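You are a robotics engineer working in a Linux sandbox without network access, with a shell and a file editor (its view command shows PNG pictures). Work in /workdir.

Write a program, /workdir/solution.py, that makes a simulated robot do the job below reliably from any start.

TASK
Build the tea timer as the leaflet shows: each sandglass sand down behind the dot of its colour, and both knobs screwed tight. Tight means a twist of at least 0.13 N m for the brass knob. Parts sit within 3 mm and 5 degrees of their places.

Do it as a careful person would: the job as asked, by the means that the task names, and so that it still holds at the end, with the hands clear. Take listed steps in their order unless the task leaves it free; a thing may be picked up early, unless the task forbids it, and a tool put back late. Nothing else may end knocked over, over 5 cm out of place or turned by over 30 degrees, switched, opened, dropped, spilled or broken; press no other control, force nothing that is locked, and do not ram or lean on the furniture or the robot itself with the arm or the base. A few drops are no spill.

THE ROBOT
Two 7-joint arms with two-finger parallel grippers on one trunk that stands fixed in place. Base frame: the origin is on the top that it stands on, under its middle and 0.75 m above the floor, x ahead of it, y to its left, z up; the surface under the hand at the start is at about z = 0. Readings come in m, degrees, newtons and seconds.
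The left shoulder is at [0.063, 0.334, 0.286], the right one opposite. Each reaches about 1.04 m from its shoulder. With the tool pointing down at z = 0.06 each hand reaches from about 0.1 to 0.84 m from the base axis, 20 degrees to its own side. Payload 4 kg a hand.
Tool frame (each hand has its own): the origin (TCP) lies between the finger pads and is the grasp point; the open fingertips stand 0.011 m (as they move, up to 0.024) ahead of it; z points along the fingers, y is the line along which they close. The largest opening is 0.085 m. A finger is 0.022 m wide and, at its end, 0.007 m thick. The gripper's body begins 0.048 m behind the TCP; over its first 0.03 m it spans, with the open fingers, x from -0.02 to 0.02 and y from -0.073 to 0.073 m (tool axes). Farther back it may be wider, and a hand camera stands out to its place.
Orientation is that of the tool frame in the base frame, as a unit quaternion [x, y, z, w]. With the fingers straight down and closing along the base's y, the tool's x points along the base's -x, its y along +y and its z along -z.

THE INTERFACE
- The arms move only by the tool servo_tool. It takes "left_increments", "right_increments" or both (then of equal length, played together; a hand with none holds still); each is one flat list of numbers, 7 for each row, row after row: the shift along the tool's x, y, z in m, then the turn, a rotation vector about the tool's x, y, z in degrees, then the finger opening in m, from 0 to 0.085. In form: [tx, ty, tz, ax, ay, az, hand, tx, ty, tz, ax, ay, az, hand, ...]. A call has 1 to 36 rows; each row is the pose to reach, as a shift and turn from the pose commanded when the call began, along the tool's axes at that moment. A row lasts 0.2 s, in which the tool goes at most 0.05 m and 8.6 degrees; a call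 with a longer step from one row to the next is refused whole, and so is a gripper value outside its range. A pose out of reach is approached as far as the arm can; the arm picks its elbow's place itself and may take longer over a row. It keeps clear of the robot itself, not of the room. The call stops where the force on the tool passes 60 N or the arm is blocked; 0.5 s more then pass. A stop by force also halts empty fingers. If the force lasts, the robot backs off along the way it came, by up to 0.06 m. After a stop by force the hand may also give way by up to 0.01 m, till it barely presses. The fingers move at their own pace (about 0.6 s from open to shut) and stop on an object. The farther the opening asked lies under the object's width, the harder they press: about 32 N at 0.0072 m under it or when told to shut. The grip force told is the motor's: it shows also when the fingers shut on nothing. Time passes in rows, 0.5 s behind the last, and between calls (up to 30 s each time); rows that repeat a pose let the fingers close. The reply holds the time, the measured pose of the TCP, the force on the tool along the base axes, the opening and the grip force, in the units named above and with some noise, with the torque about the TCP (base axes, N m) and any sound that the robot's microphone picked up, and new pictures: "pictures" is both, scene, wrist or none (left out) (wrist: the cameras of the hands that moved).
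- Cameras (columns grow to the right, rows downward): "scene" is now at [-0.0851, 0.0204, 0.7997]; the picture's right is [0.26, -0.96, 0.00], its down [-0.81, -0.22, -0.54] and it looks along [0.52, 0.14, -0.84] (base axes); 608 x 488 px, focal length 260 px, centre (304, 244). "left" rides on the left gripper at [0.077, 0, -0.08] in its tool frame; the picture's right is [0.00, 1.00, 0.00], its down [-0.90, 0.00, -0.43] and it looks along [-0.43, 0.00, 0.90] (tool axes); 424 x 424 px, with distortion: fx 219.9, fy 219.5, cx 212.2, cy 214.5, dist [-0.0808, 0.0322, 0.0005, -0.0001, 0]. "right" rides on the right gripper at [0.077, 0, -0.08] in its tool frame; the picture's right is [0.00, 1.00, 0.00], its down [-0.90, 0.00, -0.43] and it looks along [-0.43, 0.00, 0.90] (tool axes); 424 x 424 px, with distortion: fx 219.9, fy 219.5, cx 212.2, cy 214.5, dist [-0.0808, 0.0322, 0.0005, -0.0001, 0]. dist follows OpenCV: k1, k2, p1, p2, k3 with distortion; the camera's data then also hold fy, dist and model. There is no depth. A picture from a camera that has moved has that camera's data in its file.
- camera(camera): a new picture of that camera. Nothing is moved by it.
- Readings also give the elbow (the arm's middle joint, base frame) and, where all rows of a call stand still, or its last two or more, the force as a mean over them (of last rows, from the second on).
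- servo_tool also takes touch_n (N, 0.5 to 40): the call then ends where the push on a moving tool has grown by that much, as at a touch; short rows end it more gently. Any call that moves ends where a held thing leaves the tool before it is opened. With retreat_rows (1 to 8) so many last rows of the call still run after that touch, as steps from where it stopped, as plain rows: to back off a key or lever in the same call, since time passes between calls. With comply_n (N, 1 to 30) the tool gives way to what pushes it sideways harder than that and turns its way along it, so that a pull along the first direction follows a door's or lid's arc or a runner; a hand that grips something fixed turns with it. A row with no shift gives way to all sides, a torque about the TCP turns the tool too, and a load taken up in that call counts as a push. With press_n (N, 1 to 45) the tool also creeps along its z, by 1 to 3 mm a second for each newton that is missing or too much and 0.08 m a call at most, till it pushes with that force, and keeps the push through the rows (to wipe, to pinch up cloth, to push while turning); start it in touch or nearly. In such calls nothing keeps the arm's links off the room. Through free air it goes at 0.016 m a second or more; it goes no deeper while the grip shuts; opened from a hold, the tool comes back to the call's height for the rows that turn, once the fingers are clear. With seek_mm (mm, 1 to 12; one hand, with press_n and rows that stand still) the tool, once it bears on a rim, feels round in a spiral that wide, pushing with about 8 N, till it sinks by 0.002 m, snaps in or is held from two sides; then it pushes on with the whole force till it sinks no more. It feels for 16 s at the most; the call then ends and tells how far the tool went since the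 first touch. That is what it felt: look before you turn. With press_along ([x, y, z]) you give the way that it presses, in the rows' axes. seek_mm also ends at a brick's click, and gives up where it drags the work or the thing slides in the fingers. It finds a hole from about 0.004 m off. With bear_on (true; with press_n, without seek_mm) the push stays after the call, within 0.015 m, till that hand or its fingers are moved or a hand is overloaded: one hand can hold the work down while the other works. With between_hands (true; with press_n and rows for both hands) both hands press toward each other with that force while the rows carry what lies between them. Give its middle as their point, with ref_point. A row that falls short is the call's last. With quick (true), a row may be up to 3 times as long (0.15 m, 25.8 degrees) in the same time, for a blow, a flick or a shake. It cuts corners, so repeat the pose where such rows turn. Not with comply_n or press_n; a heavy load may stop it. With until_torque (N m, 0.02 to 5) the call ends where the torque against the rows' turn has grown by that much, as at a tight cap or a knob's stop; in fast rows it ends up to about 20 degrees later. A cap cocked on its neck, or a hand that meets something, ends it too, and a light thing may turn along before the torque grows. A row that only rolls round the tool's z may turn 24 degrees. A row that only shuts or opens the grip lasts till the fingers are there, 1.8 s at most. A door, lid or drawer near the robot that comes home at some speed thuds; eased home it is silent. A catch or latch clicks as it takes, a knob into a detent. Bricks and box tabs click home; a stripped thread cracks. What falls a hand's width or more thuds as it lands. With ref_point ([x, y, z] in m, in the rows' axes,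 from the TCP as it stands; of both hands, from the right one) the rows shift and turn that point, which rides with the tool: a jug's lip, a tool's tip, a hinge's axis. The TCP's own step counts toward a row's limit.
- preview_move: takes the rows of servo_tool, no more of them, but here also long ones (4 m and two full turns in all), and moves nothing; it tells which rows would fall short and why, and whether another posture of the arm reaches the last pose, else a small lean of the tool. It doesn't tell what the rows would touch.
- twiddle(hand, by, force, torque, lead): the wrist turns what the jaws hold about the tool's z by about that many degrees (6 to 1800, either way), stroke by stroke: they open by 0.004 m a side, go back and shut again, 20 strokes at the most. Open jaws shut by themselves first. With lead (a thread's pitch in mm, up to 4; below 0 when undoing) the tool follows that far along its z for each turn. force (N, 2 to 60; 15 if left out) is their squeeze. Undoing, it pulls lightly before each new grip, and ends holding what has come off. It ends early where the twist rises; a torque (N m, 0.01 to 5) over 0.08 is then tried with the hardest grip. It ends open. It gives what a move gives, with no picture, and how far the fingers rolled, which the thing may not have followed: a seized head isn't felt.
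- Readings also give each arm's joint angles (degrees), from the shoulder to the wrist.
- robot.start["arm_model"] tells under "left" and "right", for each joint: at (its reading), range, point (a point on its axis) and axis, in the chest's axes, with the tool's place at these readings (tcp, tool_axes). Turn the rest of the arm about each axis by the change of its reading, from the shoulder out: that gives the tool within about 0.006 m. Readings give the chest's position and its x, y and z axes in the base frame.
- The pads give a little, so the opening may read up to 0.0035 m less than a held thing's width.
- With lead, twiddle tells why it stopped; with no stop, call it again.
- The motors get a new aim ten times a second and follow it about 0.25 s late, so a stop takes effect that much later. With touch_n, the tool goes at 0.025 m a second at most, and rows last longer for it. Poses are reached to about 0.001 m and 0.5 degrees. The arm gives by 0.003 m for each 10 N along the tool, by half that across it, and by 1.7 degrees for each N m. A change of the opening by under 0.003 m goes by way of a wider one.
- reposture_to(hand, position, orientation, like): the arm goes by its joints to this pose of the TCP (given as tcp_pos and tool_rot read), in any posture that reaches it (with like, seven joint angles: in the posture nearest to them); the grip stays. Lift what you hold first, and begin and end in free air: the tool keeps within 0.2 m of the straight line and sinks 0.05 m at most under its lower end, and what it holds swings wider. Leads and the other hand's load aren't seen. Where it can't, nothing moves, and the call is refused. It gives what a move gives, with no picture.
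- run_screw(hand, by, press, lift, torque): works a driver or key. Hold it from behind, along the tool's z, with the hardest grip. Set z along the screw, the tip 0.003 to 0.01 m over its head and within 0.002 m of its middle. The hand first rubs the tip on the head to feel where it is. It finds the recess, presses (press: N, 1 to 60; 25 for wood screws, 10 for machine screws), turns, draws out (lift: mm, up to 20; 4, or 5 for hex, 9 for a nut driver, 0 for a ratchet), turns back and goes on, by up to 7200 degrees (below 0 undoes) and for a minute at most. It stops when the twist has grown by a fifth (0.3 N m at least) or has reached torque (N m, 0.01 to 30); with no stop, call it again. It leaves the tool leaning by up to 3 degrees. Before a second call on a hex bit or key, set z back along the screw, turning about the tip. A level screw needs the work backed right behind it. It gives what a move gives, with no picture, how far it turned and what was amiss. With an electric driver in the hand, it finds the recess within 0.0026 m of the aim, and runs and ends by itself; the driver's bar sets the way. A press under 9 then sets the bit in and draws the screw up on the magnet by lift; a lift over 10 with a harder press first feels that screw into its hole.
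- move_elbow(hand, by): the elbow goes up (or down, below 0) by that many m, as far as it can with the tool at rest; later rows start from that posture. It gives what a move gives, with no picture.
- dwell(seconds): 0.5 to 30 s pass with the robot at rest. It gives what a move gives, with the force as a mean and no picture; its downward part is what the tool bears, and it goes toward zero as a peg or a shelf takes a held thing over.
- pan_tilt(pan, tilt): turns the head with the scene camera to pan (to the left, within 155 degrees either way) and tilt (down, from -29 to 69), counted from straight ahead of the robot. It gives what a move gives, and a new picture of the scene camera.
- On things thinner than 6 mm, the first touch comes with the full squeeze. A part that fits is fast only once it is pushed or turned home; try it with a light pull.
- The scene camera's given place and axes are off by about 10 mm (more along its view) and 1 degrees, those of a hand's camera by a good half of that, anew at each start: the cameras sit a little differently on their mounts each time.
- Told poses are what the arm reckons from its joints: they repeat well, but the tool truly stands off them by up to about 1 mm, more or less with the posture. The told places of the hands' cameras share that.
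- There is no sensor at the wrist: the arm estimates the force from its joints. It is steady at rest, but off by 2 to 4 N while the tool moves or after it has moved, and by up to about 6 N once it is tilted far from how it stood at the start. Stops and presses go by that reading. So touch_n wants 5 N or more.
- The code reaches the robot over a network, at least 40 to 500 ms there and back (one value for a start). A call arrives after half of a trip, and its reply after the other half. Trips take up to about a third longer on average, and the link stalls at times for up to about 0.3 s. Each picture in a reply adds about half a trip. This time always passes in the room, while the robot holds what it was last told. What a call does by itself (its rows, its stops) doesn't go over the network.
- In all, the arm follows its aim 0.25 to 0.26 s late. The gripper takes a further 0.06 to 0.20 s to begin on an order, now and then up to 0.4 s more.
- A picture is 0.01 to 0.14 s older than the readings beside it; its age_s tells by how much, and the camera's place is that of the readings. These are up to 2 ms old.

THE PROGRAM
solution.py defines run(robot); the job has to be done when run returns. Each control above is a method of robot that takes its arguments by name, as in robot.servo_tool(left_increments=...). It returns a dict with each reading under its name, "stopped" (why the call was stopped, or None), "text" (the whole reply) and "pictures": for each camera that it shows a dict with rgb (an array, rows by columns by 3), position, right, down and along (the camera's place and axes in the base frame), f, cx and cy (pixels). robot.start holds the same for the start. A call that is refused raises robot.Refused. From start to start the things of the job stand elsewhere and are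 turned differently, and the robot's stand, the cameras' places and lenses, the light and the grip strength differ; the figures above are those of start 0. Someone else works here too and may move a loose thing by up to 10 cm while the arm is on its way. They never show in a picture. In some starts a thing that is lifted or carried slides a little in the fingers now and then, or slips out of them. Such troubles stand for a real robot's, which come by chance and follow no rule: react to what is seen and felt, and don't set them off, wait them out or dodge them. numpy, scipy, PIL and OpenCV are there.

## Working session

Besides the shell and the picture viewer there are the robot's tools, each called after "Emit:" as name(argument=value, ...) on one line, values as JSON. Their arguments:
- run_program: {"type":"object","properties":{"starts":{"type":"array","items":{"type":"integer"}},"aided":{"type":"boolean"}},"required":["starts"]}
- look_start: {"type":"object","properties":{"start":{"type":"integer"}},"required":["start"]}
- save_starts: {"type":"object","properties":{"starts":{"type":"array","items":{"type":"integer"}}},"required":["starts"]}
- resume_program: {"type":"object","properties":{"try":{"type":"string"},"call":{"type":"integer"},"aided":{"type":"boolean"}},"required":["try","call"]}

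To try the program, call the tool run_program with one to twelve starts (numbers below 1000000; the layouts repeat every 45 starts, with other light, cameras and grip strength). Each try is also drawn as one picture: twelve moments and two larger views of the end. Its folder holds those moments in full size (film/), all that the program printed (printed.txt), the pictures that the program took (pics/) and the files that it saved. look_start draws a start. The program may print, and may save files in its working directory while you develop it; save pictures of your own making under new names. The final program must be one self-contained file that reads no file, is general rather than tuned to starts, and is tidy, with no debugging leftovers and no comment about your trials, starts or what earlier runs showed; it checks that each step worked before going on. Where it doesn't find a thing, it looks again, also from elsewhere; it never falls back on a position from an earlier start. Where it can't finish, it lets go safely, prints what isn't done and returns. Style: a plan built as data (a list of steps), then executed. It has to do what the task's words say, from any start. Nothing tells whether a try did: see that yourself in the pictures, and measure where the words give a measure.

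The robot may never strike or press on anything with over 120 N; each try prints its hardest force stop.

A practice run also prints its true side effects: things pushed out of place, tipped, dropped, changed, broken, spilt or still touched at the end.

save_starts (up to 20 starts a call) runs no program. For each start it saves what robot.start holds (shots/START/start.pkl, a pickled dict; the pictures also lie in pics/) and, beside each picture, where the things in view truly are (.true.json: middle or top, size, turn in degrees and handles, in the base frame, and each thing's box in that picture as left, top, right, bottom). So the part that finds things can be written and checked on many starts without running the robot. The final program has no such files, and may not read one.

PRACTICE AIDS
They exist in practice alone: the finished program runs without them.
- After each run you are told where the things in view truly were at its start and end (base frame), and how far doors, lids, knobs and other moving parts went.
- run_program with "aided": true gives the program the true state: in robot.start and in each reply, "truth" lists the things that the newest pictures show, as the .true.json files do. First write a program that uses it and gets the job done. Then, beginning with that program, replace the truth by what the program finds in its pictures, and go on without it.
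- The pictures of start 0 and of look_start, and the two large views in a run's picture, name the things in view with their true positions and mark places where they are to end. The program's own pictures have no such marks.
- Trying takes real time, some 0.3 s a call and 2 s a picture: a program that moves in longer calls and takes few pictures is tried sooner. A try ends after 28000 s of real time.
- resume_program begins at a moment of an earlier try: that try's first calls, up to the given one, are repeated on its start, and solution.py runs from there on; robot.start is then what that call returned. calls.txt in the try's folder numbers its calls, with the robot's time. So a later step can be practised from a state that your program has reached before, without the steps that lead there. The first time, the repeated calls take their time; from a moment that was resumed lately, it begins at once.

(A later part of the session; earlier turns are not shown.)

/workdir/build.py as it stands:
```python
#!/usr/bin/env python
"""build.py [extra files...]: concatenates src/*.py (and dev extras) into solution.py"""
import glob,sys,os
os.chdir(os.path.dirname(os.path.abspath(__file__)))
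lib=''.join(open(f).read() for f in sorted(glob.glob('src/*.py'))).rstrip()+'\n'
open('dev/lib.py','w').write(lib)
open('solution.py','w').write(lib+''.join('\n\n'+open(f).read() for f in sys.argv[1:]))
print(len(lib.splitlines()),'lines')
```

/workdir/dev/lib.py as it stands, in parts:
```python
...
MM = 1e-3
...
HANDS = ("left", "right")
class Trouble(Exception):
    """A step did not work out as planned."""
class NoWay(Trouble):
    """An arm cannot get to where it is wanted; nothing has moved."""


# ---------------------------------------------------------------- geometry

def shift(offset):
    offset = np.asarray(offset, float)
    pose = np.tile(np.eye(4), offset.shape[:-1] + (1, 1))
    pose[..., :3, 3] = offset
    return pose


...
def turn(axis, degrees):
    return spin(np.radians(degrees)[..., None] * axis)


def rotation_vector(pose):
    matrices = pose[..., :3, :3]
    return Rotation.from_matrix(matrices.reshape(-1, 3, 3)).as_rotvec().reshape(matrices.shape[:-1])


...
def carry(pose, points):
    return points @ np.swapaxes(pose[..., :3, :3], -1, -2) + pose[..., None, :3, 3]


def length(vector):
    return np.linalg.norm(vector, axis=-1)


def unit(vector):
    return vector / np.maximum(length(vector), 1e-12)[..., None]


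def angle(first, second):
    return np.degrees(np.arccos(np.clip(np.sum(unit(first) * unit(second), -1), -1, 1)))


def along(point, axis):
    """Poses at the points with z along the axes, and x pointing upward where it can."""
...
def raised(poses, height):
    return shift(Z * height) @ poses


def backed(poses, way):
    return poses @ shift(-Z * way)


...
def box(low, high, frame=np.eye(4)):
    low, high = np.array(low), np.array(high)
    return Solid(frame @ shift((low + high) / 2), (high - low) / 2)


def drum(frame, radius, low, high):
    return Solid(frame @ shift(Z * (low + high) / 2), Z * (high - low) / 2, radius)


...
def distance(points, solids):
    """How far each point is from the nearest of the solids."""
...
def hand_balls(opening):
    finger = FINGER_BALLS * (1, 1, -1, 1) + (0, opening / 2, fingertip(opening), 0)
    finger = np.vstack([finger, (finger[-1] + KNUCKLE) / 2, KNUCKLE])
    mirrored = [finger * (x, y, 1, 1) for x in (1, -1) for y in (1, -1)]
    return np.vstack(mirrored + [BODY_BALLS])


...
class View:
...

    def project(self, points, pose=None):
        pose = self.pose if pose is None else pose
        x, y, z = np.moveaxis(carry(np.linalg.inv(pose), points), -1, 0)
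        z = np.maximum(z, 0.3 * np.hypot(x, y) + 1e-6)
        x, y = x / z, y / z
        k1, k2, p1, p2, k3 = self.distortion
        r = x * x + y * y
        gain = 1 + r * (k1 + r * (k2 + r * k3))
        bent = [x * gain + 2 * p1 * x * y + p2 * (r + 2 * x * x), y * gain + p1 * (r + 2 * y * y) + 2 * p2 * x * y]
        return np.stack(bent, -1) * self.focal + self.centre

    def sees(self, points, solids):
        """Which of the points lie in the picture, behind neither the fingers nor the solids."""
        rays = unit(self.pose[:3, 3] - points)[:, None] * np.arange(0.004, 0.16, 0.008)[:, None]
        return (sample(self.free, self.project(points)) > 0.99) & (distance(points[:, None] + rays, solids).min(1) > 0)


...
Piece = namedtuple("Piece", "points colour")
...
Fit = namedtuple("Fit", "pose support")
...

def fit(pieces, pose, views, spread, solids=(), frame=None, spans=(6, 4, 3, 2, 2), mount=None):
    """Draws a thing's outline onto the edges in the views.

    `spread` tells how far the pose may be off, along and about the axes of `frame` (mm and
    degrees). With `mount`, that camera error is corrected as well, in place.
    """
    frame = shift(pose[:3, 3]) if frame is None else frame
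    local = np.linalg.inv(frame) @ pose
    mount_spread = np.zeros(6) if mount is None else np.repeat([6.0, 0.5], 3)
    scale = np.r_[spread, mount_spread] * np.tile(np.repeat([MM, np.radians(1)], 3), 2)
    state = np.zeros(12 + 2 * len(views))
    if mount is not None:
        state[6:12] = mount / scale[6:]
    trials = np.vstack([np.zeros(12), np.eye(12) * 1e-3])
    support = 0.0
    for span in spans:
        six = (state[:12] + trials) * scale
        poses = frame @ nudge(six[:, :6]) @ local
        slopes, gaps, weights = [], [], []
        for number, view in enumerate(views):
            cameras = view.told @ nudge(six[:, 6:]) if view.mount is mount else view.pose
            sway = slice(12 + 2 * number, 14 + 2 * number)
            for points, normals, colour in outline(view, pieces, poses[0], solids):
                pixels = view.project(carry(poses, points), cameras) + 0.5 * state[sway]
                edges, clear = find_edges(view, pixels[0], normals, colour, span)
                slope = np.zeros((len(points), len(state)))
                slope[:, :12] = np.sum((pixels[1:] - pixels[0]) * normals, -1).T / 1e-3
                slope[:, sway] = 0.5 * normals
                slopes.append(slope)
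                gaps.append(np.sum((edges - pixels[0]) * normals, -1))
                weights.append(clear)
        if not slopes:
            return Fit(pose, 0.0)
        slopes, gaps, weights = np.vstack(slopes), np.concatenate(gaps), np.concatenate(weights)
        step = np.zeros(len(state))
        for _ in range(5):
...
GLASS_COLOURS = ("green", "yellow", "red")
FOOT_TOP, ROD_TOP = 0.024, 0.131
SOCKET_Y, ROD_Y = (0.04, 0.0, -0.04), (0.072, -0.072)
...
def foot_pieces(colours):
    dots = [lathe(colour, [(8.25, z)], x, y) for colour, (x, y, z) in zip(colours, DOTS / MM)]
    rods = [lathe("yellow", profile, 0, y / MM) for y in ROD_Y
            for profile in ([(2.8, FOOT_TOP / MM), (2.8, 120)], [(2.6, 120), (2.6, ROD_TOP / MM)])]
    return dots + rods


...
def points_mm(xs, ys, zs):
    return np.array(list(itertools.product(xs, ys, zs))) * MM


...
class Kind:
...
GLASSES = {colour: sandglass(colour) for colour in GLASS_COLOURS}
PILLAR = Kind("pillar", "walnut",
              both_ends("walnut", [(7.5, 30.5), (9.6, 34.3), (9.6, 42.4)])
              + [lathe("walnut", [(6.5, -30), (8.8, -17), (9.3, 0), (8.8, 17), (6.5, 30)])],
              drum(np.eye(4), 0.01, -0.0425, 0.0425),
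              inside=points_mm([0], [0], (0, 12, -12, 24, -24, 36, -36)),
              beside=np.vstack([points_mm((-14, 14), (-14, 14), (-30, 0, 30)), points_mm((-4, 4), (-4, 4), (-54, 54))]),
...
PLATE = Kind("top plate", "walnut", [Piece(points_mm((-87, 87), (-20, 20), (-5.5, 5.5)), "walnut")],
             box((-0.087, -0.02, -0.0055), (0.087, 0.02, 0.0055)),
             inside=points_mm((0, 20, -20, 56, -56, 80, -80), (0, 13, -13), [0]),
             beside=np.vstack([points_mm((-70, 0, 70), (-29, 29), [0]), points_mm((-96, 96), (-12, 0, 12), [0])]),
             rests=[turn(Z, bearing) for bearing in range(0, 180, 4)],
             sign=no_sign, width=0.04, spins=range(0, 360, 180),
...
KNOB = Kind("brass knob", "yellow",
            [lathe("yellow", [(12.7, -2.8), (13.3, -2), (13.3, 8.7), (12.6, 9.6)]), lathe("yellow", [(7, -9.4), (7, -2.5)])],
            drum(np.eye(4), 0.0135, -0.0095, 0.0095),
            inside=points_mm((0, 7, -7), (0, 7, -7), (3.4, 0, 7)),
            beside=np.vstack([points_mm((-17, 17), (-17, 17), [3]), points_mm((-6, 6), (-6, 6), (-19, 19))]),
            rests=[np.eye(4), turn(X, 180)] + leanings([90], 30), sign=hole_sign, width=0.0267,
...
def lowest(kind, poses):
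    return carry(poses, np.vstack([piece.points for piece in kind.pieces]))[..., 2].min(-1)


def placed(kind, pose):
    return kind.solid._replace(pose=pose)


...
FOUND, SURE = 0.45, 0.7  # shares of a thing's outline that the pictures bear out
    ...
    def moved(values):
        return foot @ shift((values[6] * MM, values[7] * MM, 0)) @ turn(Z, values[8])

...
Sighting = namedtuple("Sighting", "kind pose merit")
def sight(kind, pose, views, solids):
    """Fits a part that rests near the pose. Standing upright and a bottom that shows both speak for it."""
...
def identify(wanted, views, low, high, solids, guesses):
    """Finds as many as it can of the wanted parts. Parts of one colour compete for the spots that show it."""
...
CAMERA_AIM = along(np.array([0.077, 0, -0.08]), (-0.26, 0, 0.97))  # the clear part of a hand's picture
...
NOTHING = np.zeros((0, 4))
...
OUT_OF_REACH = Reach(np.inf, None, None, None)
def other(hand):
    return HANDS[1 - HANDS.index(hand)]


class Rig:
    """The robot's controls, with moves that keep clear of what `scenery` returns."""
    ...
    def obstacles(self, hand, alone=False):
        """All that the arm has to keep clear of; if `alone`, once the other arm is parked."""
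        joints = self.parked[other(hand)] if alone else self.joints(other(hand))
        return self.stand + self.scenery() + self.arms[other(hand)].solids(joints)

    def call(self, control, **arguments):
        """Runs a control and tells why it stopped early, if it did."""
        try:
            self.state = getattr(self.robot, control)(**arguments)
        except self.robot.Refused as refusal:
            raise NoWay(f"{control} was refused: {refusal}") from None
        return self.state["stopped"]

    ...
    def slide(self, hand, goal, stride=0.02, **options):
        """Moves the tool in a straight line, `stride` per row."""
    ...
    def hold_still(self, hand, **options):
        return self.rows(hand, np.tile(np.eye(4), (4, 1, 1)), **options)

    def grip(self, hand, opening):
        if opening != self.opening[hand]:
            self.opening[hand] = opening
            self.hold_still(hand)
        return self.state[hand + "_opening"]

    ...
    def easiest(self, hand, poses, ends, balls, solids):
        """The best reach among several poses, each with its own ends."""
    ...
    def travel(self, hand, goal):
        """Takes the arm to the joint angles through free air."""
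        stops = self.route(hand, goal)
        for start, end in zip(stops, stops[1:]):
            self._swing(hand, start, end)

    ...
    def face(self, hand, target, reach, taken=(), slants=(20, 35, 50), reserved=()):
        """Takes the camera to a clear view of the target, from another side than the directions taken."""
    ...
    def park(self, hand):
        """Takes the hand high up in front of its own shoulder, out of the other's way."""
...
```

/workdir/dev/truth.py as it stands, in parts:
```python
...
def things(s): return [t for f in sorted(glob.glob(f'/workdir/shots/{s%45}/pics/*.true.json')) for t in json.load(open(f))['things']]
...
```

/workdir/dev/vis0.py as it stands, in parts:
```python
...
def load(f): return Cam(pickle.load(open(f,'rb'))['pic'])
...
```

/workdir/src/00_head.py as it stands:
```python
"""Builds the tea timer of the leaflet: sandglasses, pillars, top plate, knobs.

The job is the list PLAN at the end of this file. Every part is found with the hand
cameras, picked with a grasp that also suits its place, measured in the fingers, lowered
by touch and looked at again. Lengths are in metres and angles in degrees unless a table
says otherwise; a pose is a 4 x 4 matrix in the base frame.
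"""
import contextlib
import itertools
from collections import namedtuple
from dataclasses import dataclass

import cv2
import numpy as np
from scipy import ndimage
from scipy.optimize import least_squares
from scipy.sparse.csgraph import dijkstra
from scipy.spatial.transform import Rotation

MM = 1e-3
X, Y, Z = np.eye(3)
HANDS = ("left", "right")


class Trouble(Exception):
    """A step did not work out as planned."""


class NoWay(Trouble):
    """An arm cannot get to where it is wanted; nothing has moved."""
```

```bash
cd /workdir && cat > src/60_bench.py <<'E'
# ---------------------------------------------------------------- the bench

# Where a part belongs: on which post of the foot, and how high its middle is as it enters and when it sits.
Seat = namedtuple("Seat", "kind post entry height")
TABLE = box((-2, -2, -1), (2, 2, 0))
UNSEEN = [box((0.16, -0.6, 0), (2, 2, 0.27)), box((-1, 0.44, 0), (2, 2, 2)), box((0.66, -2, 0), (2, 2, 2))]


def surroundings(foot):
    room = [box((-1, 0.54, 0), (2, 2, 2), foot), box((0.31, -0.1, 0), (1, 0.55, 0.31), foot), box((0.45, -2, 0), (2, 2, 2), foot)]
    room += [drum(foot @ shift((x, y, 0)), 0.041, 0, 0.073) for x in (0.174, 0.275) for y in (-0.013, 0.075)]
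    return room + [drum(foot @ shift((0.218, -0.13, 0)), 0.07, 0, 0.152), box((0.155, -0.245, 0), (0.265, -0.13, 0.27), foot),
                   box((0.19, -0.13, 0.1), (0.26, -0.04, 0.152), foot)]


class Bench:
    """What is known about the things on the table, and the looking that keeps it up to date."""

    def __init__(self, robot, kinds):
        self.rig = Rig(robot, self.solids)
        self.mounts = {hand: np.zeros(6) for hand in HANDS}
        self.room = UNSEEN
        self.foot, self.colours = None, None
        self.unused = list(kinds)   # the parts that are neither built in nor held
        self.loose = []             # sightings of those
        self.built = {}             # (kind, post): its seat

    def seat_pose(self, seat):
        posts = {"left rod": ROD_Y[0], "right rod": ROD_Y[1], "middle": 0.0, **dict(zip(self.colours, SOCKET_Y))}
        return self.foot @ shift((0, posts[seat.post], seat.height)) @ turn(Z, 90)

    def timer(self):
        """The foot with all that is built on it."""
        if self.foot is None:
            return []
        rods = [drum(self.foot @ shift(Y * y), 0.003, 0, ROD_TOP) for y in ROD_Y]
        parts = [placed(seat.kind, self.seat_pose(seat)) for seat in self.built.values()]
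        return [box((-0.04, -0.09, 0), (0.04, 0.09, FOOT_TOP), self.foot)] + rods + parts

    def solids(self):
        return [TABLE] + self.room + self.timer() + [placed(seen.kind, seen.pose) for seen in self.loose]

    def forget(self, part):
        self.loose = [seen for seen in self.loose if seen is not part]

    def snap(self, hand):
        return self.rig.snap(hand, self.mounts[hand])

    def tour(self, hand, target, reach, count, slants=(20, 35, 50)):
        """Pictures of the target from different sides."""
        self.rig.park(other(hand))
        views = []
        while len(views) < count and self.rig.face(hand, target, reach, [view.ray(target) for view in views], slants):
            views.append(self.snap(hand))
        return views

    def nearer_hand(self, point):
        return HANDS[int(point[1] < 0)]

    def inspect(self, target, reach, count=3):
        """A tour with the nearer hand or, if that gets too few views, with the other as well."""
        hand = self.nearer_hand(target)
        views = self.tour(hand, target, reach, count)
        return views if len(views) > 1 else views + self.tour(other(hand), target, reach, count - len(views))

    def spot_foot(self, hands):
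        """Looks over the table from above till the three dots show."""
        for hand, y in itertools.product(hands, (0, 0.15, -0.15)):
            middle = np.array([0.28, y, 0])
            for view in self.tour(hand, middle, 0.45, 1):
                score, foot, colours = spot_foot(view, middle, 0.25)
                if score > 0.5 and self.colours in (None, colours):
                    self.foot, self.colours = foot, colours
                    return hand
        raise Trouble("the foot is not to be seen")

    def calibrate(self, hand):
        for reach in (0.22, 0.25):
            views = self.tour(hand, self.foot[:3, 3] + 0.03 * Z, reach, 4)
            found = calibrate(views, self.foot, self.colours) if views else Fit(None, 0)
            if found.support > FOUND:
                self.foot = found.pose
                return
            self.mounts[hand][:] = 0
            self.spot_foot([hand])
        raise Trouble(f"the {hand} camera gets no clear view of the foot")

    def landmarks(self):
        """The pieces by which the timer is recognised: dots, rods and the sandglasses in their sockets."""
        glasses = [seat for seat in self.built.values() if seat.kind in GLASSES.values()]
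        return foot_pieces(self.colours) + [Piece(carry(np.linalg.inv(self.foot) @ self.seat_pose(seat), piece.points), piece.colour)
                                            for seat in glasses for piece in seat.kind.pieces]

    def screens(self):
        """The parts that may hide a landmark."""
        return ([placed(seat.kind, self.seat_pose(seat)) for seat in self.built.values() if seat.kind not in GLASSES.values()]
                + [placed(seen.kind, seen.pose) for seen in self.loose])

    def track_foot(self, views, screens=()):
        """Follows the foot, which slides easily, and tells whether the views still show it."""
        found = fit(self.landmarks(), self.foot, views, (4, 4, 0.02, 0.01, 0.01, 2), self.screens() + list(screens))
        if found.support > FOUND:
            self.foot = found.pose
        return found.support > FOUND

    def anchor(self, view, point, screens=()):
        """Puts a view's camera right against the timer, so that the errors of the arm's readings drop out."""
        found = fit(self.landmarks(), self.foot, [view], (1, 1, 0.7, 0.1, 0.1, 0.1), self.screens() + list(screens),
                    shift(point), spans=(2, 2), sway=0.05)
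        view.told = self.foot @ np.linalg.inv(found.pose) @ view.told

    def find_foot(self, hand):
        """Looks for the foot where it was, then all over the table."""
        for _ in range(2):
            views = self.tour(hand, self.foot[:3, 3] + 0.05 * Z, 0.25, 3)
            if self.track_foot(views):
                return
            last = self.foot
            for score, foot, colours in sorted((spot_foot(view, last[:3, 3], 0.15) for view in views), key=lambda spot: -spot[0]):
                self.foot = foot if colours == self.colours else last
                if self.track_foot(views):
                    return
            self.foot = last
            self.spot_foot([hand])
        raise Trouble("the foot is not to be seen")

    def review(self, views, centre, span, guess=None):
        """Measures the loose parts round the centre anew and searches there for those that are missing."""
        for part in [seen for seen in self.loose if length(seen.pose[:2, 3] - centre[:2]) < span]:
            self.forget(part)
            solids = self.solids()
            again = sight(part.kind, part.pose, views, solids)
            if again.merit > SURE:
                self.loose.append(again)
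            elif again.merit > FOUND or sum(view.sees(carry(part.pose, part.kind.inside), solids).all() for view in views) < 2:
                self.loose.append(part)
        missing = list(self.unused)
        for part in self.loose:
            missing.remove(part.kind)
        found = identify(missing, views, np.r_[centre[:2] - span, 0], np.r_[centre[:2] + span, 0.13],
                         self.solids()[1:], [guess] if guess else [])
        self.loose += found
        return found

    def scan(self, spot):
        self.review(self.inspect(spot, 0.3), spot, 0.2)

    def hunting_spots(self):
        sideways = (0.22, -0.22, 0, 0.4, -0.4)
        return [self.foot[:3, 3] * (0, 1, 0) + (x, y, 0.03) for x in (0.28, 0.42, 0.12) for y in sideways]

    def survey(self):
        """Finds the foot, learns how the cameras sit, and finds the parts on both sides."""
        for hand in HANDS:
            self.rig.slide(hand, raised(self.rig.pose(hand), max(0.36 - self.rig.pose(hand)[2, 3], 0)), 0.04)
        for hand in HANDS:
            self.rig.park(hand)
        self.spot_foot(HANDS)
        self.room = surroundings(shift(self.foot[:3, 3])) + [box((0.1, -0.5, 0), (0.45, 0.5, 0.1))]
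        for hand in HANDS:
            self.calibrate(hand)
        self.room = surroundings(shift(self.foot[:3, 3])) + [box((0.1, -0.5, 0), (0.45, 0.5, 0.1))]
        for spot in self.hunting_spots()[:3]:
            if len(self.loose) < len(self.unused):
                self.scan(spot)
        self.room = self.room[:-1]

    def locate(self, kind, near):
        """A fresh, close sighting of a loose part of this kind. Looks about for it, first round `near`."""
        spots = sorted(self.hunting_spots(), key=lambda spot: length(spot - near))
        spots.insert(0, near * (1, 1, 0) + 0.03 * Z)
        while True:
            known = [seen for seen in self.loose if seen.kind is kind]
            if known:
                guess = min(known, key=lambda seen: length(seen.pose[:3, 3] - near))
                centre = guess.pose[:3, 3]
                views = self.inspect(centre, 0.22 if kind is PLATE else 0.19)
                self.forget(guess)
                for seen in self.review(views, centre, 0.14, guess):
                    if seen.kind is kind and length(seen.pose[:3, 3] - centre) < 0.03:
                        return seen, views
                spots.insert(0, centre * (1, 1, 0) + 0.03 * Z)
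            elif spots:
                self.scan(spots.pop(0))
            else:
                raise Missing(f"the {kind.name} is nowhere to be seen")


E
cat > src/70_job.py <<'E'
# ---------------------------------------------------------------- the job

HOVER = 0.06          # the hand comes and goes along its own axis, from this far back
LIFT = 0.07
OVERHEAD = 0.155      # parts are carried in with their lower end this high
SQUEEZE = 0.009       # the opening asked for lies this much under a part's width
TIGHT = 0.2           # N m
PITCH = 0.001

# A part in the fingers: the hand, its kind and its pose in the tool frame.
Held = namedtuple("Held", "hand kind pose")
# A way to pick a part up, with the opening of the fingers as they come.
Pick = namedtuple("Pick", "cost hand way opening")


def upright(kind, pose):
    """The same pose of a round part with its x pointing up, as far as it can."""
    return pose if kind is PLATE else along(pose[:3, 3], pose[:3, 2])


def covering(kind, pose):
    """Balls round a held part, in the tool frame."""
    points = points_mm(range(-75, 76, 15), (-9, 9), [0]) if kind is PLATE else kind.solid.half * np.linspace(-0.8, 0.8, 7)[:, None]
    return np.c_[carry(pose, points), np.full(len(points), 0.015)]


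class Job:
    def __init__(self, robot, plan):
        self.bench = Bench(robot, [step.seat.kind for step in plan if step.action is Job.build])
        self.rig = self.bench.rig
        self.held = None
        self.last_place = None

    def survey(self, _):
        self.bench.survey()
        self.last_place = self.bench.foot[:3, 3]

    # ---- picking

    def way_down(self, hand, kind, in_hand, goals, solids):
        """The best way to set a part down at one of the goals and to leave it there."""
        goals = (np.array(goals)[:, None] @ turn(Z, kind.spins)).reshape(-1, 4, 4)
        if abs(goals[0, 2, 2]) < 0.5:
            goals = goals[np.abs(goals[:, 2, 1]) < 0.1]
        tools = goals @ np.linalg.inv(in_hand)
        on_timer = distance(goals[0, :3, 3] * (1, 1, 0), self.bench.timer()) <= 0
        rise = OVERHEAD - lowest(kind, goals[0]) if on_timer else LIFT
        return self.rig.easiest(hand, tools, [raised(tools, rise), backed(tools, HOVER)], hand_balls(kind.width + 0.007), solids)

    def way_up(self, hand, part, grasp, solids):
        """The best way to pick a part up with this grasp."""
        kind = part.kind
        tools = upright(kind, part.pose) @ turn(Z, kind.spins) @ grasp.pose
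        if abs(part.pose[2, 2]) < 0.9:
            tools = tools[np.abs(tools[:, 2, 1]) < 0.1]
        best = Pick(np.inf, hand, OUT_OF_REACH, 0)
        for extra, opening in ((0, kind.width + 0.018), (1.5, kind.width + 0.008)):
            if extra < best.cost - 1:
                way = self.rig.easiest(hand, tools, [backed(tools, HOVER), raised(tools, LIFT)], hand_balls(opening), solids)
                best = min(best, Pick(way.cost + extra, hand, way, opening), key=lambda pick: pick.cost)
        return best

    def choose(self, part, goals, shunned=()):
        """The best pick that also lets the part be set down at one of the goals."""
        best, loose = Pick(np.inf, None, OUT_OF_REACH, 0), self.bench.loose
        self.bench.forget(part)
        solids = {hand: self.rig.obstacles(hand, alone=True) for hand in HANDS}
        self.bench.loose = loose
        for grasp, hand in itertools.product(sorted(part.kind.grasps, key=lambda grasp: grasp.cost), HANDS):
            if grasp.cost + 1 < best.cost:
                pick = self.way_up(hand, part, grasp, solids[hand])
                cost = pick.cost + grasp.cost
                if cost < best.cost:
                    cost += 3 * sum(np.allclose(pick.way.pose, pose, atol=0.1) for pose in shunned)
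                    cost += self.way_down(hand, part.kind, np.linalg.inv(grasp.pose), goals, solids[hand]).cost
                    best = min(best, pick._replace(cost=cost), key=lambda pick: pick.cost)
        return best

    def pick(self, part, views, pick):
        rig, bench, hand, kind = self.rig, self.bench, pick.hand, part.kind
        rig.park(other(hand))
        rig.grip(hand, pick.opening)
        rig.travel(hand, pick.way.ends[0])
        bench.forget(part)
        self.last_place = part.pose[:3, 3]
        view, solids = bench.snap(hand), bench.solids()
        if fit(kind.pieces, part.pose, [view], (2, 2, 1, 0.3, 0.3, 1), solids, spans=(3, 2)).support < 0.3:
            raise Trouble(f"the {kind.name} is no longer where it was seen")
        again = fit(kind.pieces, part.pose, views + [view], (2, 2, 2, 0.01, 0.01, 0.01), solids, spans=(3, 2, 2))
        tool = shift(again.pose[:3, 3] - part.pose[:3, 3]) @ pick.way.pose
        bench.loose.append(part)
        rig.slide(hand, backed(tool, 0.04))
        if rig.slide(hand, tool, 0.003, touch_n=7) and length(rig.pose(hand)[:3, 3] - tool[:3, 3]) > 0.009:
            rig.slide(hand, backed(tool, HOVER))
            raise Trouble(f"the fingers met something on their way to the {kind.name}")
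        if abs(rig.grip(hand, kind.width - SQUEEZE) - kind.width) > 0.004:
            rig.grip(hand, pick.opening)
            rig.slide(hand, backed(tool, HOVER))
            raise Trouble(f"the fingers did not close on the {kind.name}")
        bench.forget(part)
        bench.unused.remove(kind)
        self.hold(hand, kind, np.linalg.inv(rig.pose(hand)) @ upright(kind, again.pose))
        rig.slide(hand, raised(rig.pose(hand), 0.02), 0.004)
        rig.slide(hand, raised(rig.pose(hand), LIFT - 0.02))
        self.check_grip()

    def hold(self, hand, kind, pose):
        self.held = Held(hand, kind, pose)
        self.rig.load[hand] = covering(kind, pose)

    def let_go(self):
        """Opens the fingers just clear of the part and draws the hand back."""
        hand, kind, pose = self.held
        self.last_place = (self.rig.pose(hand) @ pose)[:3, 3]
        self.held, self.rig.load[hand] = None, NOTHING
        self.bench.unused.append(kind)
        self.rig.grip(hand, kind.width + 0.007)
        self.rig.slide(hand, backed(self.rig.pose(hand), HOVER), 0.008)

    def check_grip(self):
        hand, kind, pose = self.held
        if self.rig.state[hand + "_opening"] < kind.width - 0.006:
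            self.last_place = (self.rig.pose(hand) @ pose)[:3, 3]
            self.held, self.rig.load[hand] = None, NOTHING
            self.bench.unused.append(kind)
            raise Trouble(f"the {kind.name} slipped out of the fingers")

    # ---- placing

    def gauge(self, seat):
        """Measures the held part against the timer, with the cameras of both hands."""
        bench, (hand, kind, pose) = self.bench, self.held
        tool = self.rig.pose(hand)
        views, screens = [bench.snap(name) for name in HANDS], [placed(kind, tool @ pose)]
        if not bench.track_foot(views, screens):
            raise FootMoved("the foot is no longer where it was seen")
        for view in views:
            bench.anchor(view, bench.seat_pose(seat._replace(height=seat.entry))[:3, 3], screens)
        sway = 1 if kind is KNOB else 4
        found = fit(kind.pieces, tool @ pose, views, (4, 1.5, 4, 0.2, sway, 0.2), bench.timer(), tool, sway=0.2)
        if found.support < SURE:
            starts = [tool @ shift(Z * slid) @ turn(Y, swung) @ pose for slid in (0, 0.008) for swung in (-40, -25, -12, 0, 12, 25, 40)]
            wide = max((fit(kind.pieces, start, views, (8, 1.5, 8, 0.2, 10, 0.2), bench.timer(), tool, sway=0.2)
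                        for start in starts), key=lambda found: found.support)
            found = wide if wide.support > found.support + 0.1 else found
        if found.support > 0.3:
            self.hold(hand, kind, np.linalg.inv(tool) @ found.pose)
        return views

    def aim(self, seat, height):
        """The tool's pose that holds the part straight over its seat, its middle at this height."""
        hand, kind, pose = self.held
        part, goal = self.rig.pose(hand) @ pose, self.bench.seat_pose(seat._replace(height=height))
        spin_now = np.degrees(rotation_vector(np.linalg.inv(goal) @ part))[2]
        return goal @ turn(Z, 180 * np.round(spin_now / 180) if kind is PLATE else spin_now) @ np.linalg.inv(pose)

    def height(self):
        return (self.rig.pose(self.held.hand) @ self.held.pose)[2, 3]

    def align(self, seat):
        """Brings the part over its entry, till a fresh look has next to nothing to correct."""
        hand = self.held.hand
        for _ in range(4):
            self.rig.slide(hand, self.aim(seat, seat.entry + 0.007), 0.012)
            self.check_grip()
            before = self.aim(seat, seat.entry)
            self.gauge(seat)
            if length(self.aim(seat, seat.entry)[:3, 3] - before[:3, 3]) < 0.0015:
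                return

    def lower(self, seat):
        """Lowers the part by touch, slowly where it enters and where it comes to sit. True if it sits."""
        hand = self.held.hand
        for height, stride in ((seat.entry - 0.004, 0.001), (seat.height + 0.004, 0.003), (seat.height - 0.003, 0.001)):
            if height < self.height() and self.rig.slide(hand, self.aim(seat, height), stride, touch_n=6):
                break
        self.check_grip()
        return self.height() < seat.height + 0.0025

    def press(self, **options):
        hand = self.held.hand
        self.rig.hold_still(hand, press_n=8, press_along=(-self.rig.pose(hand)[2, :3]).tolist(), **options)
        self.check_grip()

    def insert(self, seat):
        rig, bench, (hand, kind, pose) = self.rig, self.bench, self.held
        rig.park(other(hand))
        way = self.way_down(hand, kind, pose, [bench.seat_pose(seat)], rig.obstacles(hand))
        if not np.isfinite(way.cost):
            raise NoWay(f"the {kind.name} cannot be brought to its seat as it is held")
        rig.travel(hand, way.ends[0])
        self.check_grip()
        target = bench.seat_pose(seat)[:3, 3] * (1, 1, 0) + Z * (lowest(kind, shift(Z * seat.entry)) + 0.01)
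        reserved = [solid for joints in (way.joints, way.ends[1]) for solid in rig.arms[hand].solids(joints)]
        own_ray = unit(target - (way.pose @ CAMERA_AIM)[:3, 3])
        row = [bench.foot[:3, :3] @ (0, side, -0.5) for side in (1, -1)]
        rig.face(other(hand), target, 0.2, [own_ray, *row], (45, 60, 72), reserved)
        views = self.gauge(seat)
        if np.mean([kind.sign(kind, rig.pose(hand) @ self.held.pose, view, []) for view in views]) < -0.3:
            self.hold(hand, kind, self.held.pose @ turn(X, 180))
            raise NoWay(f"the {kind.name} is the wrong way up")
        rig.slide(hand, self.aim(seat, self.height()), 0.005)
        for attempt in range(4):
            self.align(seat)
            if self.lower(seat):
                return
            self.press(**({"seek_mm": 1 + attempt} if attempt else {}))
            if self.height() < seat.entry - 0.004 and self.lower(seat):
                return
        rig.slide(hand, raised(rig.pose(hand), OVERHEAD - lowest(kind, rig.pose(hand) @ self.held.pose)), 0.005)
        raise Trouble(f"the {kind.name} does not go in")

    def seated(self, seat, views):
        """Where the views show the part of a seat, and whether that is its place."""
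        bench = self.bench
        bench.track_foot(views, [placed(seat.kind, bench.seat_pose(seat))])
        goal = bench.seat_pose(seat)
        solids = [solid for solid in bench.timer() if length(solid.pose[:3, 3] - goal[:3, 3]) > 0.008]
        lean = 0.5 if seat.kind in (KNOB, PLATE) else 3
        pose, support = fit(seat.kind.pieces, goal, views, (2, 2, 2, lean, lean, 1), solids)
        off = pose[:3, 3] - goal[:3, 3]
        return support > 0.35 and length(off[:2]) < 0.003 and abs(off[2]) < 0.0035 and angle(pose[:3, 2], Z) < 5, pose

    def verify(self, seat):
        """Looks whether the part sits, and once more from other sides before it says no."""
        bench = self.bench
        good, pose = self.seated(seat, [bench.snap(hand) for hand in HANDS])
        if not good:
            good, pose = self.seated(seat, bench.inspect(bench.seat_pose(seat)[:3, 3], 0.2))
        if not good:
            bench.loose.append(Sighting(seat.kind, pose, 0.0))
            raise Trouble(f"the {seat.kind.name} does not sit in its place")
        bench.unused.remove(seat.kind)
        bench.built[seat[:2]] = seat

    def resting_poses(self, kind, tilt):
        """Free places on the table beside the foot for a part that leans by this much."""
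        rests = [turn(X, tilt) if tilt else np.eye(4)] if tilt != 90 else [turn(Z, bearing) @ turn(Y, -90) for bearing in range(0, 360, 45)]
        spots = [self.bench.foot @ shift((x, y, 0)) for x in (-0.085, 0.085) for y in (0, 0.05, -0.05)]
        poses = np.array([spot @ raised(rest, -lowest(kind, rest)) for spot in spots for rest in rests])
        solids = self.rig.stand + self.bench.solids()[1:]
        return poses[distance(carry(poses, np.vstack([piece.points for piece in kind.pieces])), solids).min(-1) > 0.012]

    def set_down(self, goals):
        """Puts the held part on the table at one of the goals."""
        rig, (hand, kind, pose) = self.rig, self.held
        rig.park(other(hand))
        way = self.way_down(hand, kind, pose, goals, rig.obstacles(hand)) if len(goals) else OUT_OF_REACH
        if not np.isfinite(way.cost):
            raise NoWay(f"there is no place to put the {kind.name} down")
        rig.travel(hand, way.ends[0])
        self.check_grip()
        rig.slide(hand, raised(way.pose, 0.025))
        rig.slide(hand, raised(way.pose, -0.01), 0.0015, touch_n=6)
        self.check_grip()
        self.bench.loose.append(Sighting(kind, rig.pose(hand) @ pose, 0.0))
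        self.let_go()

    def put_aside(self):
        kind = self.held.kind
        for tilt in {PLATE: (0,), KNOB: (0, 90, 180)}.get(kind, (90,)):
            with contextlib.suppress(NoWay):
                return self.set_down(self.resting_poses(kind, tilt))
        raise NoWay(f"there is no place to put the {kind.name} down")

    def fetch(self, seat):
        """Gets a part into a hand that can bring it to its seat, setting it down on the way if need be."""
        kind = seat.kind
        for _ in range(3):
            part, views = self.bench.locate(kind, self.last_place)
            pick = self.choose(part, [self.bench.seat_pose(seat)])
            if np.isfinite(pick.cost) and (kind is not KNOB or part.pose[2, 2] > 0.9):
                return self.pick(part, views, pick)
            for tilt in {PLATE: (0,), KNOB: (0, 90)}.get(kind, (90,)):
                goals = self.resting_poses(kind, tilt)
                pick = self.choose(part, goals) if len(goals) else pick._replace(cost=np.inf)
                if np.isfinite(pick.cost):
                    self.pick(part, views, pick)
                    self.set_down(goals)
                    break
            else:
                break
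        raise Trouble(f"no hand can take the {kind.name} as it lies")

    def build(self, seat):
        try:
            self.fetch(seat)
            try:
                self.insert(seat)
            except FootMoved:
                self.rig.slide(self.held.hand, raised(self.rig.pose(self.held.hand), 0.3 - self.height()))
                self.rig.park(self.held.hand)
                self.bench.find_foot(other(self.held.hand))
                self.insert(seat)
        except Trouble:
            if self.held:
                self.check_grip()
                self.put_aside()
            raise
        self.let_go()
        self.verify(seat)

    # ---- screwing

    def tighten(self, seat):
        rig, bench = self.rig, self.bench
        grasp, opening = min(KNOB.grasps, key=lambda grasp: grasp.cost).pose, KNOB.width + 0.012

        def tools_at(height):
            return bench.seat_pose(seat._replace(height=height)) @ turn(Z, KNOB.spins) @ grasp

        tools = tools_at(seat.height)
        others = [solid for solid in bench.solids() if length(solid.pose[:3, 3] - bench.seat_pose(seat)[:3, 3]) > 0.008]
        ways = {hand: rig.easiest(hand, tools, [backed(tools, HOVER), tools @ turn(Z, 170)], hand_balls(opening),
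                                  rig.stand + others + rig.arms[other(hand)].solids(rig.parked[other(hand)])) for hand in HANDS}
        hand = min(HANDS, key=lambda name: ways[name].cost)
        if not np.isfinite(ways[hand].cost):
            raise NoWay("no hand can turn the knob")
        spin_index = np.argmin(np.abs(tools - ways[hand].pose).max((1, 2)))
        rig.park(other(hand))
        rig.grip(hand, opening)
        rig.travel(hand, ways[hand].ends[0])
        turns = 0.0
        while True:
            height = max(bench.built[seat[:2]].height - turns * PITCH, seat.height)
            turns_before = turns
            knob = bench.seat_pose(seat._replace(height=height))
            view = bench.snap(hand)
            if not bench.track_foot([view]):
                rig.park(hand)
                bench.find_foot(hand)
                raise Trouble("the foot is no longer where it was seen")
            rig.slide(hand, backed(tools_at(height)[spin_index], 0.025))
            rig.slide(hand, tools_at(height)[spin_index], 0.003, touch_n=7)
            stopped = rig.call("twiddle", hand=hand, by=720, force=15, torque=TIGHT, lead=PITCH / MM)
            turns += rig.state["fingers rolled"] / 360
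            rig.opening[hand] = rig.state[hand + "_opening"]
            rig.slide(hand, backed(rig.pose(hand), 0.025))
            rig.slide(hand, backed(tools_at(height)[spin_index], HOVER))
            if stopped or turns > 10:
                break
        if not stopped or "torque asked for" not in stopped:
            raise Trouble(f"the knob does not come tight: {stopped}")
        bench.built[seat[:2]] = seat

    def finish(self, _):
        for hand in HANDS:
            self.rig.park(hand)


E
cat > src/80_plan.py <<'E'
# ---------------------------------------------------------------- the plan

# Steps of one stage may come in any order; a stage begins only when the one before it is done.
Step = namedtuple("Step", "stage what action seat")
RODS = ("left rod", "right rod")
TRIES = 5

PLAN = [
    Step(1, "find the foot and the parts", Job.survey, None),
    *[Step(2, f"stand the {colour} sandglass behind its dot", Job.build, Seat(GLASSES[colour], colour, 0.072, 0.0665))
      for colour in GLASS_COLOURS],
    *[Step(3, f"slip a pillar over the {rod}", Job.build, Seat(PILLAR, rod, 0.1735, 0.0665)) for rod in RODS],
    Step(4, "lay the top plate on", Job.build, Seat(PLATE, "middle", 0.1365, 0.1145)),
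    *[Step(5, f"set a knob on the {rod}", Job.build, Seat(KNOB, rod, 0.1405, 0.135)) for rod in RODS],
    *[Step(6, f"screw the knob on the {rod} tight", Job.tighten, Seat(KNOB, rod, 0.135, 0.129)) for rod in RODS],
    Step(7, "take the hands away", Job.finish, None),
]


def run(robot):
    job = Job(robot, PLAN)
    queue = [(step, 1) for step in PLAN]
    while queue:
        step, attempt = queue.pop(0)
        try:
            step.action(job, step.seat)
        except Trouble as trouble:
            print(f"Try {attempt} to {step.what}: {trouble}.")
            queue.insert(sum(later.stage == step.stage for later, _ in queue), (step, attempt + 1))
            if attempt == TRIES or isinstance(trouble, Missing):
                break
    if queue:
        with contextlib.suppress(Trouble):
            job.finish(None)
        print("Not done: " + "; ".join(step.what for step, _ in queue) + ".")
    else:
        print("The tea timer is built.")
E
python - <<'E'
p='src/00_head.py'; s=open(p).read()
s=s.replace('''nothing has moved."""
''','''nothing has moved."""


class FootMoved(Trouble):
    """The foot does not show where it was."""


class Missing(Trouble):
    """A part has been looked for everywhere in vain."""
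''')
open(p,'w').write(s)
p='src/30_view.py'; s=open(p).read()
s=s.replace("spans=(6, 4, 3, 2, 2), mount=None):","spans=(6, 4, 3, 2, 2), sway=0.5, mount=None):")
s=s.replace("    degrees). With `mount`,","    degrees), and `sway` how far each picture may be (pixels).\n    With `mount`,")
s=s.replace("sway = slice(12","own = slice(12").replace("0.5 * state[sway]","sway * state[own]").replace("slope[:, sway] = 0.5 * normals","slope[:, own] = sway * normals")
s=s.replace('''    def project(self''','''    def ray(self, point):
        return unit(point - self.pose[:3, 3])

    def project(self''')
open(p,'w').write(s)
E
python build.py
cat > dev/t20.py <<'E'
"""offline: is there a direct pick for every part of every layout?"""
from lib import *
import sys,pickle,truth,time
np.set_printoptions(precision=2,suppress=True,linewidth=200)
class R:
    class Refused(Exception): pass
def tpose(t):
    if t['name']=='walnut top plate': return shift(t['centre'])@turn(Z,t['yaw'])
    if t['tilt']<10: return shift(t['centre'])
    return None
KN={'turned pillar':PILLAR,'walnut top plate':PLATE,'brass knob':KNOB,**{k.name:k for k in GLASSES.values()}}
for s in map(int,sys.argv[1:]):
    r=R(); r.start=pickle.load(open(f'/workdir/shots/{s}/start.pkl','rb')); job=Job(r,PLAN); b=job.bench; rig=job.rig
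    b.foot=shift(truth.foot(s)); b.colours=GLASS_COLOURS; b.room=surroundings(b.foot)
    for h in HANDS:
        pose = shift((0.42, 0.9 * rig.arms[h].shoulder[1], 0.46)) @ turn(Y, 150) @ turn(Z, 180)
        rig.parked[h]=rig.reach(h,pose,[],hand_balls(.085),rig.stand+b.solids()).joints
    T=[]
    for t in truth.things(s):
        if t['name'] in KN and not any(length(np.array(t['centre'])-u['centre'])<0.005 for u in T): T.append(t)
    for t in T: b.loose.append(Sighting(KN[t['name']],tpose(t) if tpose(t) is not None else shift(t['centre'])@turn(Z,t['yaw']+90)@turn(Y,90),t))
    o=[]; t0=time.time()
    for st in PLAN:
        if st.action is not Job.build: continue
        part=[p for p in b.loose if p.kind is st.seat.kind][0]; t=part.merit
        if tpose(t) is not None: alts=[part]
        elif part.kind is KNOB: alts=[]
        else: alts=[part._replace(pose=shift(t['centre'])@turn(Z,t['yaw']+d)@turn(Y,t['tilt'])) for d in(90,-90)]
        b.forget(part); res=[]
        for a in alts:
            p=job.choose(a,[b.seat_pose(st.seat)])
            res.append('--' if p.hand is None else f"{p.hand[0]}{angle(p.way.pose[:3,2],-a.pose[:3,2]):.0f}:{p.cost:.1f}")
        o.append(t['name'][:2]+' '+'/'.join(res)); b.built[st.seat[:2]]=st.seat
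    print(s,' | '.join(o),round(time.time()-t0),flush=True)
E
cd dev; (timeout 550 python t20.py $(seq 0 2 44) > /tmp/a.txt 2>&1 & timeout 550 python t20.py $(seq 1 2 44) > /tmp/b.txt 2>&1; wait); cat /tmp/a.txt /tmp/b.txt | sort -n | cut -c1-200
```

```text
1497 lines
0 gr r0:0.5 | ye --/l35:3.3 | re r20:2.0 | tu l20:1.7 | tu l20:1.2 | wa l0:1.5 | br l20:1.7 | br l0:0.4 3
1 gr r20:1.3 | ye l20:1.7 | re l45:3.7/-- | tu r0:1.2 | tu l20:1.3 | wa l0:0.8 | br r0:2.0 | br l0:1.0 3
2 gr r0:0.6 | ye r20:1.4 | re r20:1.4 | tu r0:1.2 | tu l20:2.1 | wa l0:0.8 | br l0:1.1 | br l20:1.6 4
3 gr r0:1.2 | ye r20:1.4 | re r35:4.8/-- | tu r0:1.6 | tu l20:1.3 | wa l0:1.4 | br l20:1.7 | br l0:0.8 3
4 gr r20:1.3 | ye l20:1.4 | re r20:1.7 | tu r20:1.8 | tu l20:1.3 | wa l0:1.4 | br  | br l0:0.6 3
5 gr r20:1.3 | ye r20:1.5 | re --/r35:5.1 | tu l20:1.5 | tu l20:1.9 | wa l0:0.8 | br l0:0.9 | br l0:1.3 4
6 gr r20:1.4 | ye l20:1.5 | re r20:1.6 | tu r0:1.0 | tu l0:1.6 | wa l15:2.5 | br r0:2.0 | br l0:0.8 4
7 gr r0:0.6 | ye r20:1.7 | re r0:1.3 | tu l20:1.5 | tu l20:1.5 | wa l15:2.9 | br l0:1.4 | br l0:0.9 3
8 gr l20:1.4 | ye l20:1.3 | re l20:1.6 | tu r20:1.8 | tu l20:1.2 | wa l0:1.4 | br l20:1.7 | br l0:0.6 3
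9 gr r20:1.4 | ye l20:1.4 | re --/r45:5.1 | tu l20:1.3 | tu l20:1.7 | wa l0:1.4 | br l0:1.0 | br l0:1.5 3
10 gr r0:0.6 | ye l20:1.6 | re r20:1.4 | tu r0:1.6 | tu r20:2.0 | wa l0:0.8 | br l20:1.8 | br l20:1.7 4
11 gr r0:0.7 | ye r20:1.4 | re --/-- | tu l20:1.5 | tu l20:1.5 | wa l0:2.5 | br l20:1.8 | br l0:1.3 3
12 gr r0:0.7 | ye r20:1.4 | re r20:2.0 | tu l20:1.5 | tu l20:1.5 | wa l0:1.1 | br l0:1.4 | br l0:0.6 3
13 gr r0:0.6 | ye l20:1.4 | re r20:1.5 | tu l20:1.3 | tu l20:2.0 | wa l0:0.8 | br l0:1.0 | br l20:1.5 4
14 gr r0:0.6 | ye r20:1.3 | re r0:0.9 | tu l20:1.5 | tu l20:1.9 | wa l0:0.7 | br l20:1.7 | br l0:1.1 4
15 gr r0:0.7 | ye l55:6.1/l45:3.5 | re r20:1.3 | tu l20:1.4 | tu l20:1.8 | wa l0:0.7 | br l0:0.9 | br l0:1.2 4
16 gr r0:0.6 | ye l20:1.3 | re r20:1.4 | tu r0:1.5 | tu r20:2.3 | wa l0:3.6 | br r20:2.5 | br l20:1.6 3
17 gr l35:4.6/l35:4.8 | ye r20:1.3 | re r20:1.9 | tu l20:1.4 | tu l20:1.7 | wa -- | br l0:0.9 | br l20:1.7 4
18 gr r0:0.5 | ye r20:1.5 | re r0:0.7 | tu r0:1.1 | tu l20:1.6 | wa l0:1.0 | br l0:1.6 | br l0:1.2 3
19 gr l65:6.6/-- | ye r20:1.5 | re --/-- | tu r0:1.6 | tu r20:2.0 | wa l0:0.8 | br l0:1.4 | br l20:1.7 4
20 gr r0:0.6 | ye --/r35:4.3 | re r20:2.0 | tu r0:1.9 | tu l20:1.4 | wa l15:2.3 | br r20:1.8 | br l0:0.8 3
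21 gr --/l77:7.3 | ye r20:1.5 | re r0:1.1 | tu l20:1.5 | tu r20:2.3 | wa l0:0.9 | br l20:1.7 | br  3
22 gr --/l45:3.6 | ye r20:1.7 | re l35:4.0/-- | tu l20:1.6 | tu l20:1.6 | wa l0:1.8 | br l0:1.4 | br l0:0.6 4
23 gr r0:0.7 | ye r20:1.4 | re r20:2.0 | tu l20:1.9 | tu l20:2.1 | wa l0:4.6 | br l0:1.9 | br l0:1.2 5
24 gr l77:11.0/l55:4.6 | ye l20:1.3 | re r20:1.5 | tu r20:2.0 | tu l20:1.4 | wa l0:1.4 | br l20:1.9 | br l20:1.5 4
25 gr l0:0.7 | ye l90:8.3/l55:6.6 | re --/r65:5.5 | tu l45:2.4 | tu r20:2.3 | wa l0:1.2 | br l20:2.0 | br l20:1.9 5
26 gr l35:2.5/l45:5.1 | ye r20:1.5 | re r0:1.4 | tu r0:1.4 | tu r0:2.5 | wa l0:0.9 | br l0:1.0 | br  5
27 gr r20:1.3 | ye l20:1.6 | re r20:1.4 | tu l20:1.5 | tu l20:2.0 | wa l0:0.9 | br l0:0.7 | br l0:1.7 4
28 gr r0:0.5 | ye r20:1.4 | re r0:1.1 | tu l20:1.5 | tu l20:1.8 | wa l0:0.8 | br l0:1.0 | br l0:0.9 4
29 gr r20:1.2 | ye l0:1.3 | re r20:1.4 | tu l20:1.4 | tu r20:1.9 | wa l0:0.8 | br l0:1.5 | br l20:1.6 4
30 gr r20:1.3 | ye l20:1.6 | re --/l55:3.8 | tu l20:1.9 | tu r0:0.9 | wa l0:1.5 | br l20:1.6 | br l0:0.8 3
31 gr l0:0.7 | ye l20:1.6 | re r20:1.4 | tu l20:1.4 | tu r0:2.4 | wa l0:0.8 | br  | br l20:1.6 3
32 gr r20:1.1 | ye r20:1.5 | re r0:1.0 | tu l20:2.0 | tu l20:1.6 | wa l0:1.5 | br l20:1.9 | br l0:0.8 4
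33 gr --/l45:3.7 | ye r20:1.4 | re r0:1.4 | tu l20:1.5 | tu l20:1.5 | wa l0:0.9 | br l0:1.3 | br l20:1.6 4
34 gr r0:1.1 | ye l20:1.5 | re r20:1.5 | tu l20:1.6 | tu l20:1.5 | wa l0:1.0 | br l20:2.2 | br l0:1.7 5
35 gr r20:1.1 | ye l20:1.6 | re r20:1.5 | tu r0:1.1 | tu l20:1.5 | wa l0:0.9 | br l0:1.5 | br l20:1.7 5
36 gr r0:0.6 | ye r20:1.7 | re r20:1.3 | tu l20:1.5 | tu r20:1.8 | wa l0:1.0 | br l0:2.5 | br l20:1.6 4
37 gr r0:1.0 | ye l77:9.0/l45:7.6 | re --/-- | tu l20:1.4 | tu l20:1.8 | wa l30:4.8 | br l20:1.8 | br l0:0.7 3
38 gr --/-- | ye r20:1.5 | re --/-- | tu l20:1.4 | tu l20:1.9 | wa l0:0.7 | br l0:0.8 | br l20:1.5 3
39 gr --/-- | ye l20:1.5 | re r20:1.6 | tu l45:2.4 | tu l20:2.2 | wa l0:0.7 | br l20:1.8 | br l20:1.7 5
40 gr --/-- | ye l20:1.6 | re r20:1.6 | tu l20:1.5 | tu l20:1.8 | wa l15:2.6 | br l20:1.9 | br l0:0.9 4
41 gr r20:1.2 | ye l20:1.5 | re r20:1.3 | tu r0:1.5 | tu r20:1.8 | wa l0:0.8 | br  | br l20:1.8 3
42 gr r0:0.7 | ye r20:1.6 | re r0:1.5 | tu l20:1.6 | tu r20:1.9 | wa l0:0.8 | br l20:1.8 | br l20:1.6 4
43 gr r20:1.3 | ye l20:1.5 | re r0:1.4 | tu l20:1.4 | tu r20:1.8 | wa l0:0.8 | br l20:1.6 | br l20:1.6 3
44 gr r20:1.4 | ye --/l77:7.1 | re r20:1.9 | tu l20:1.3 | tu l20:1.9 | wa l0:1.7 | br l0:0.6 | br l20:1.8 3
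```

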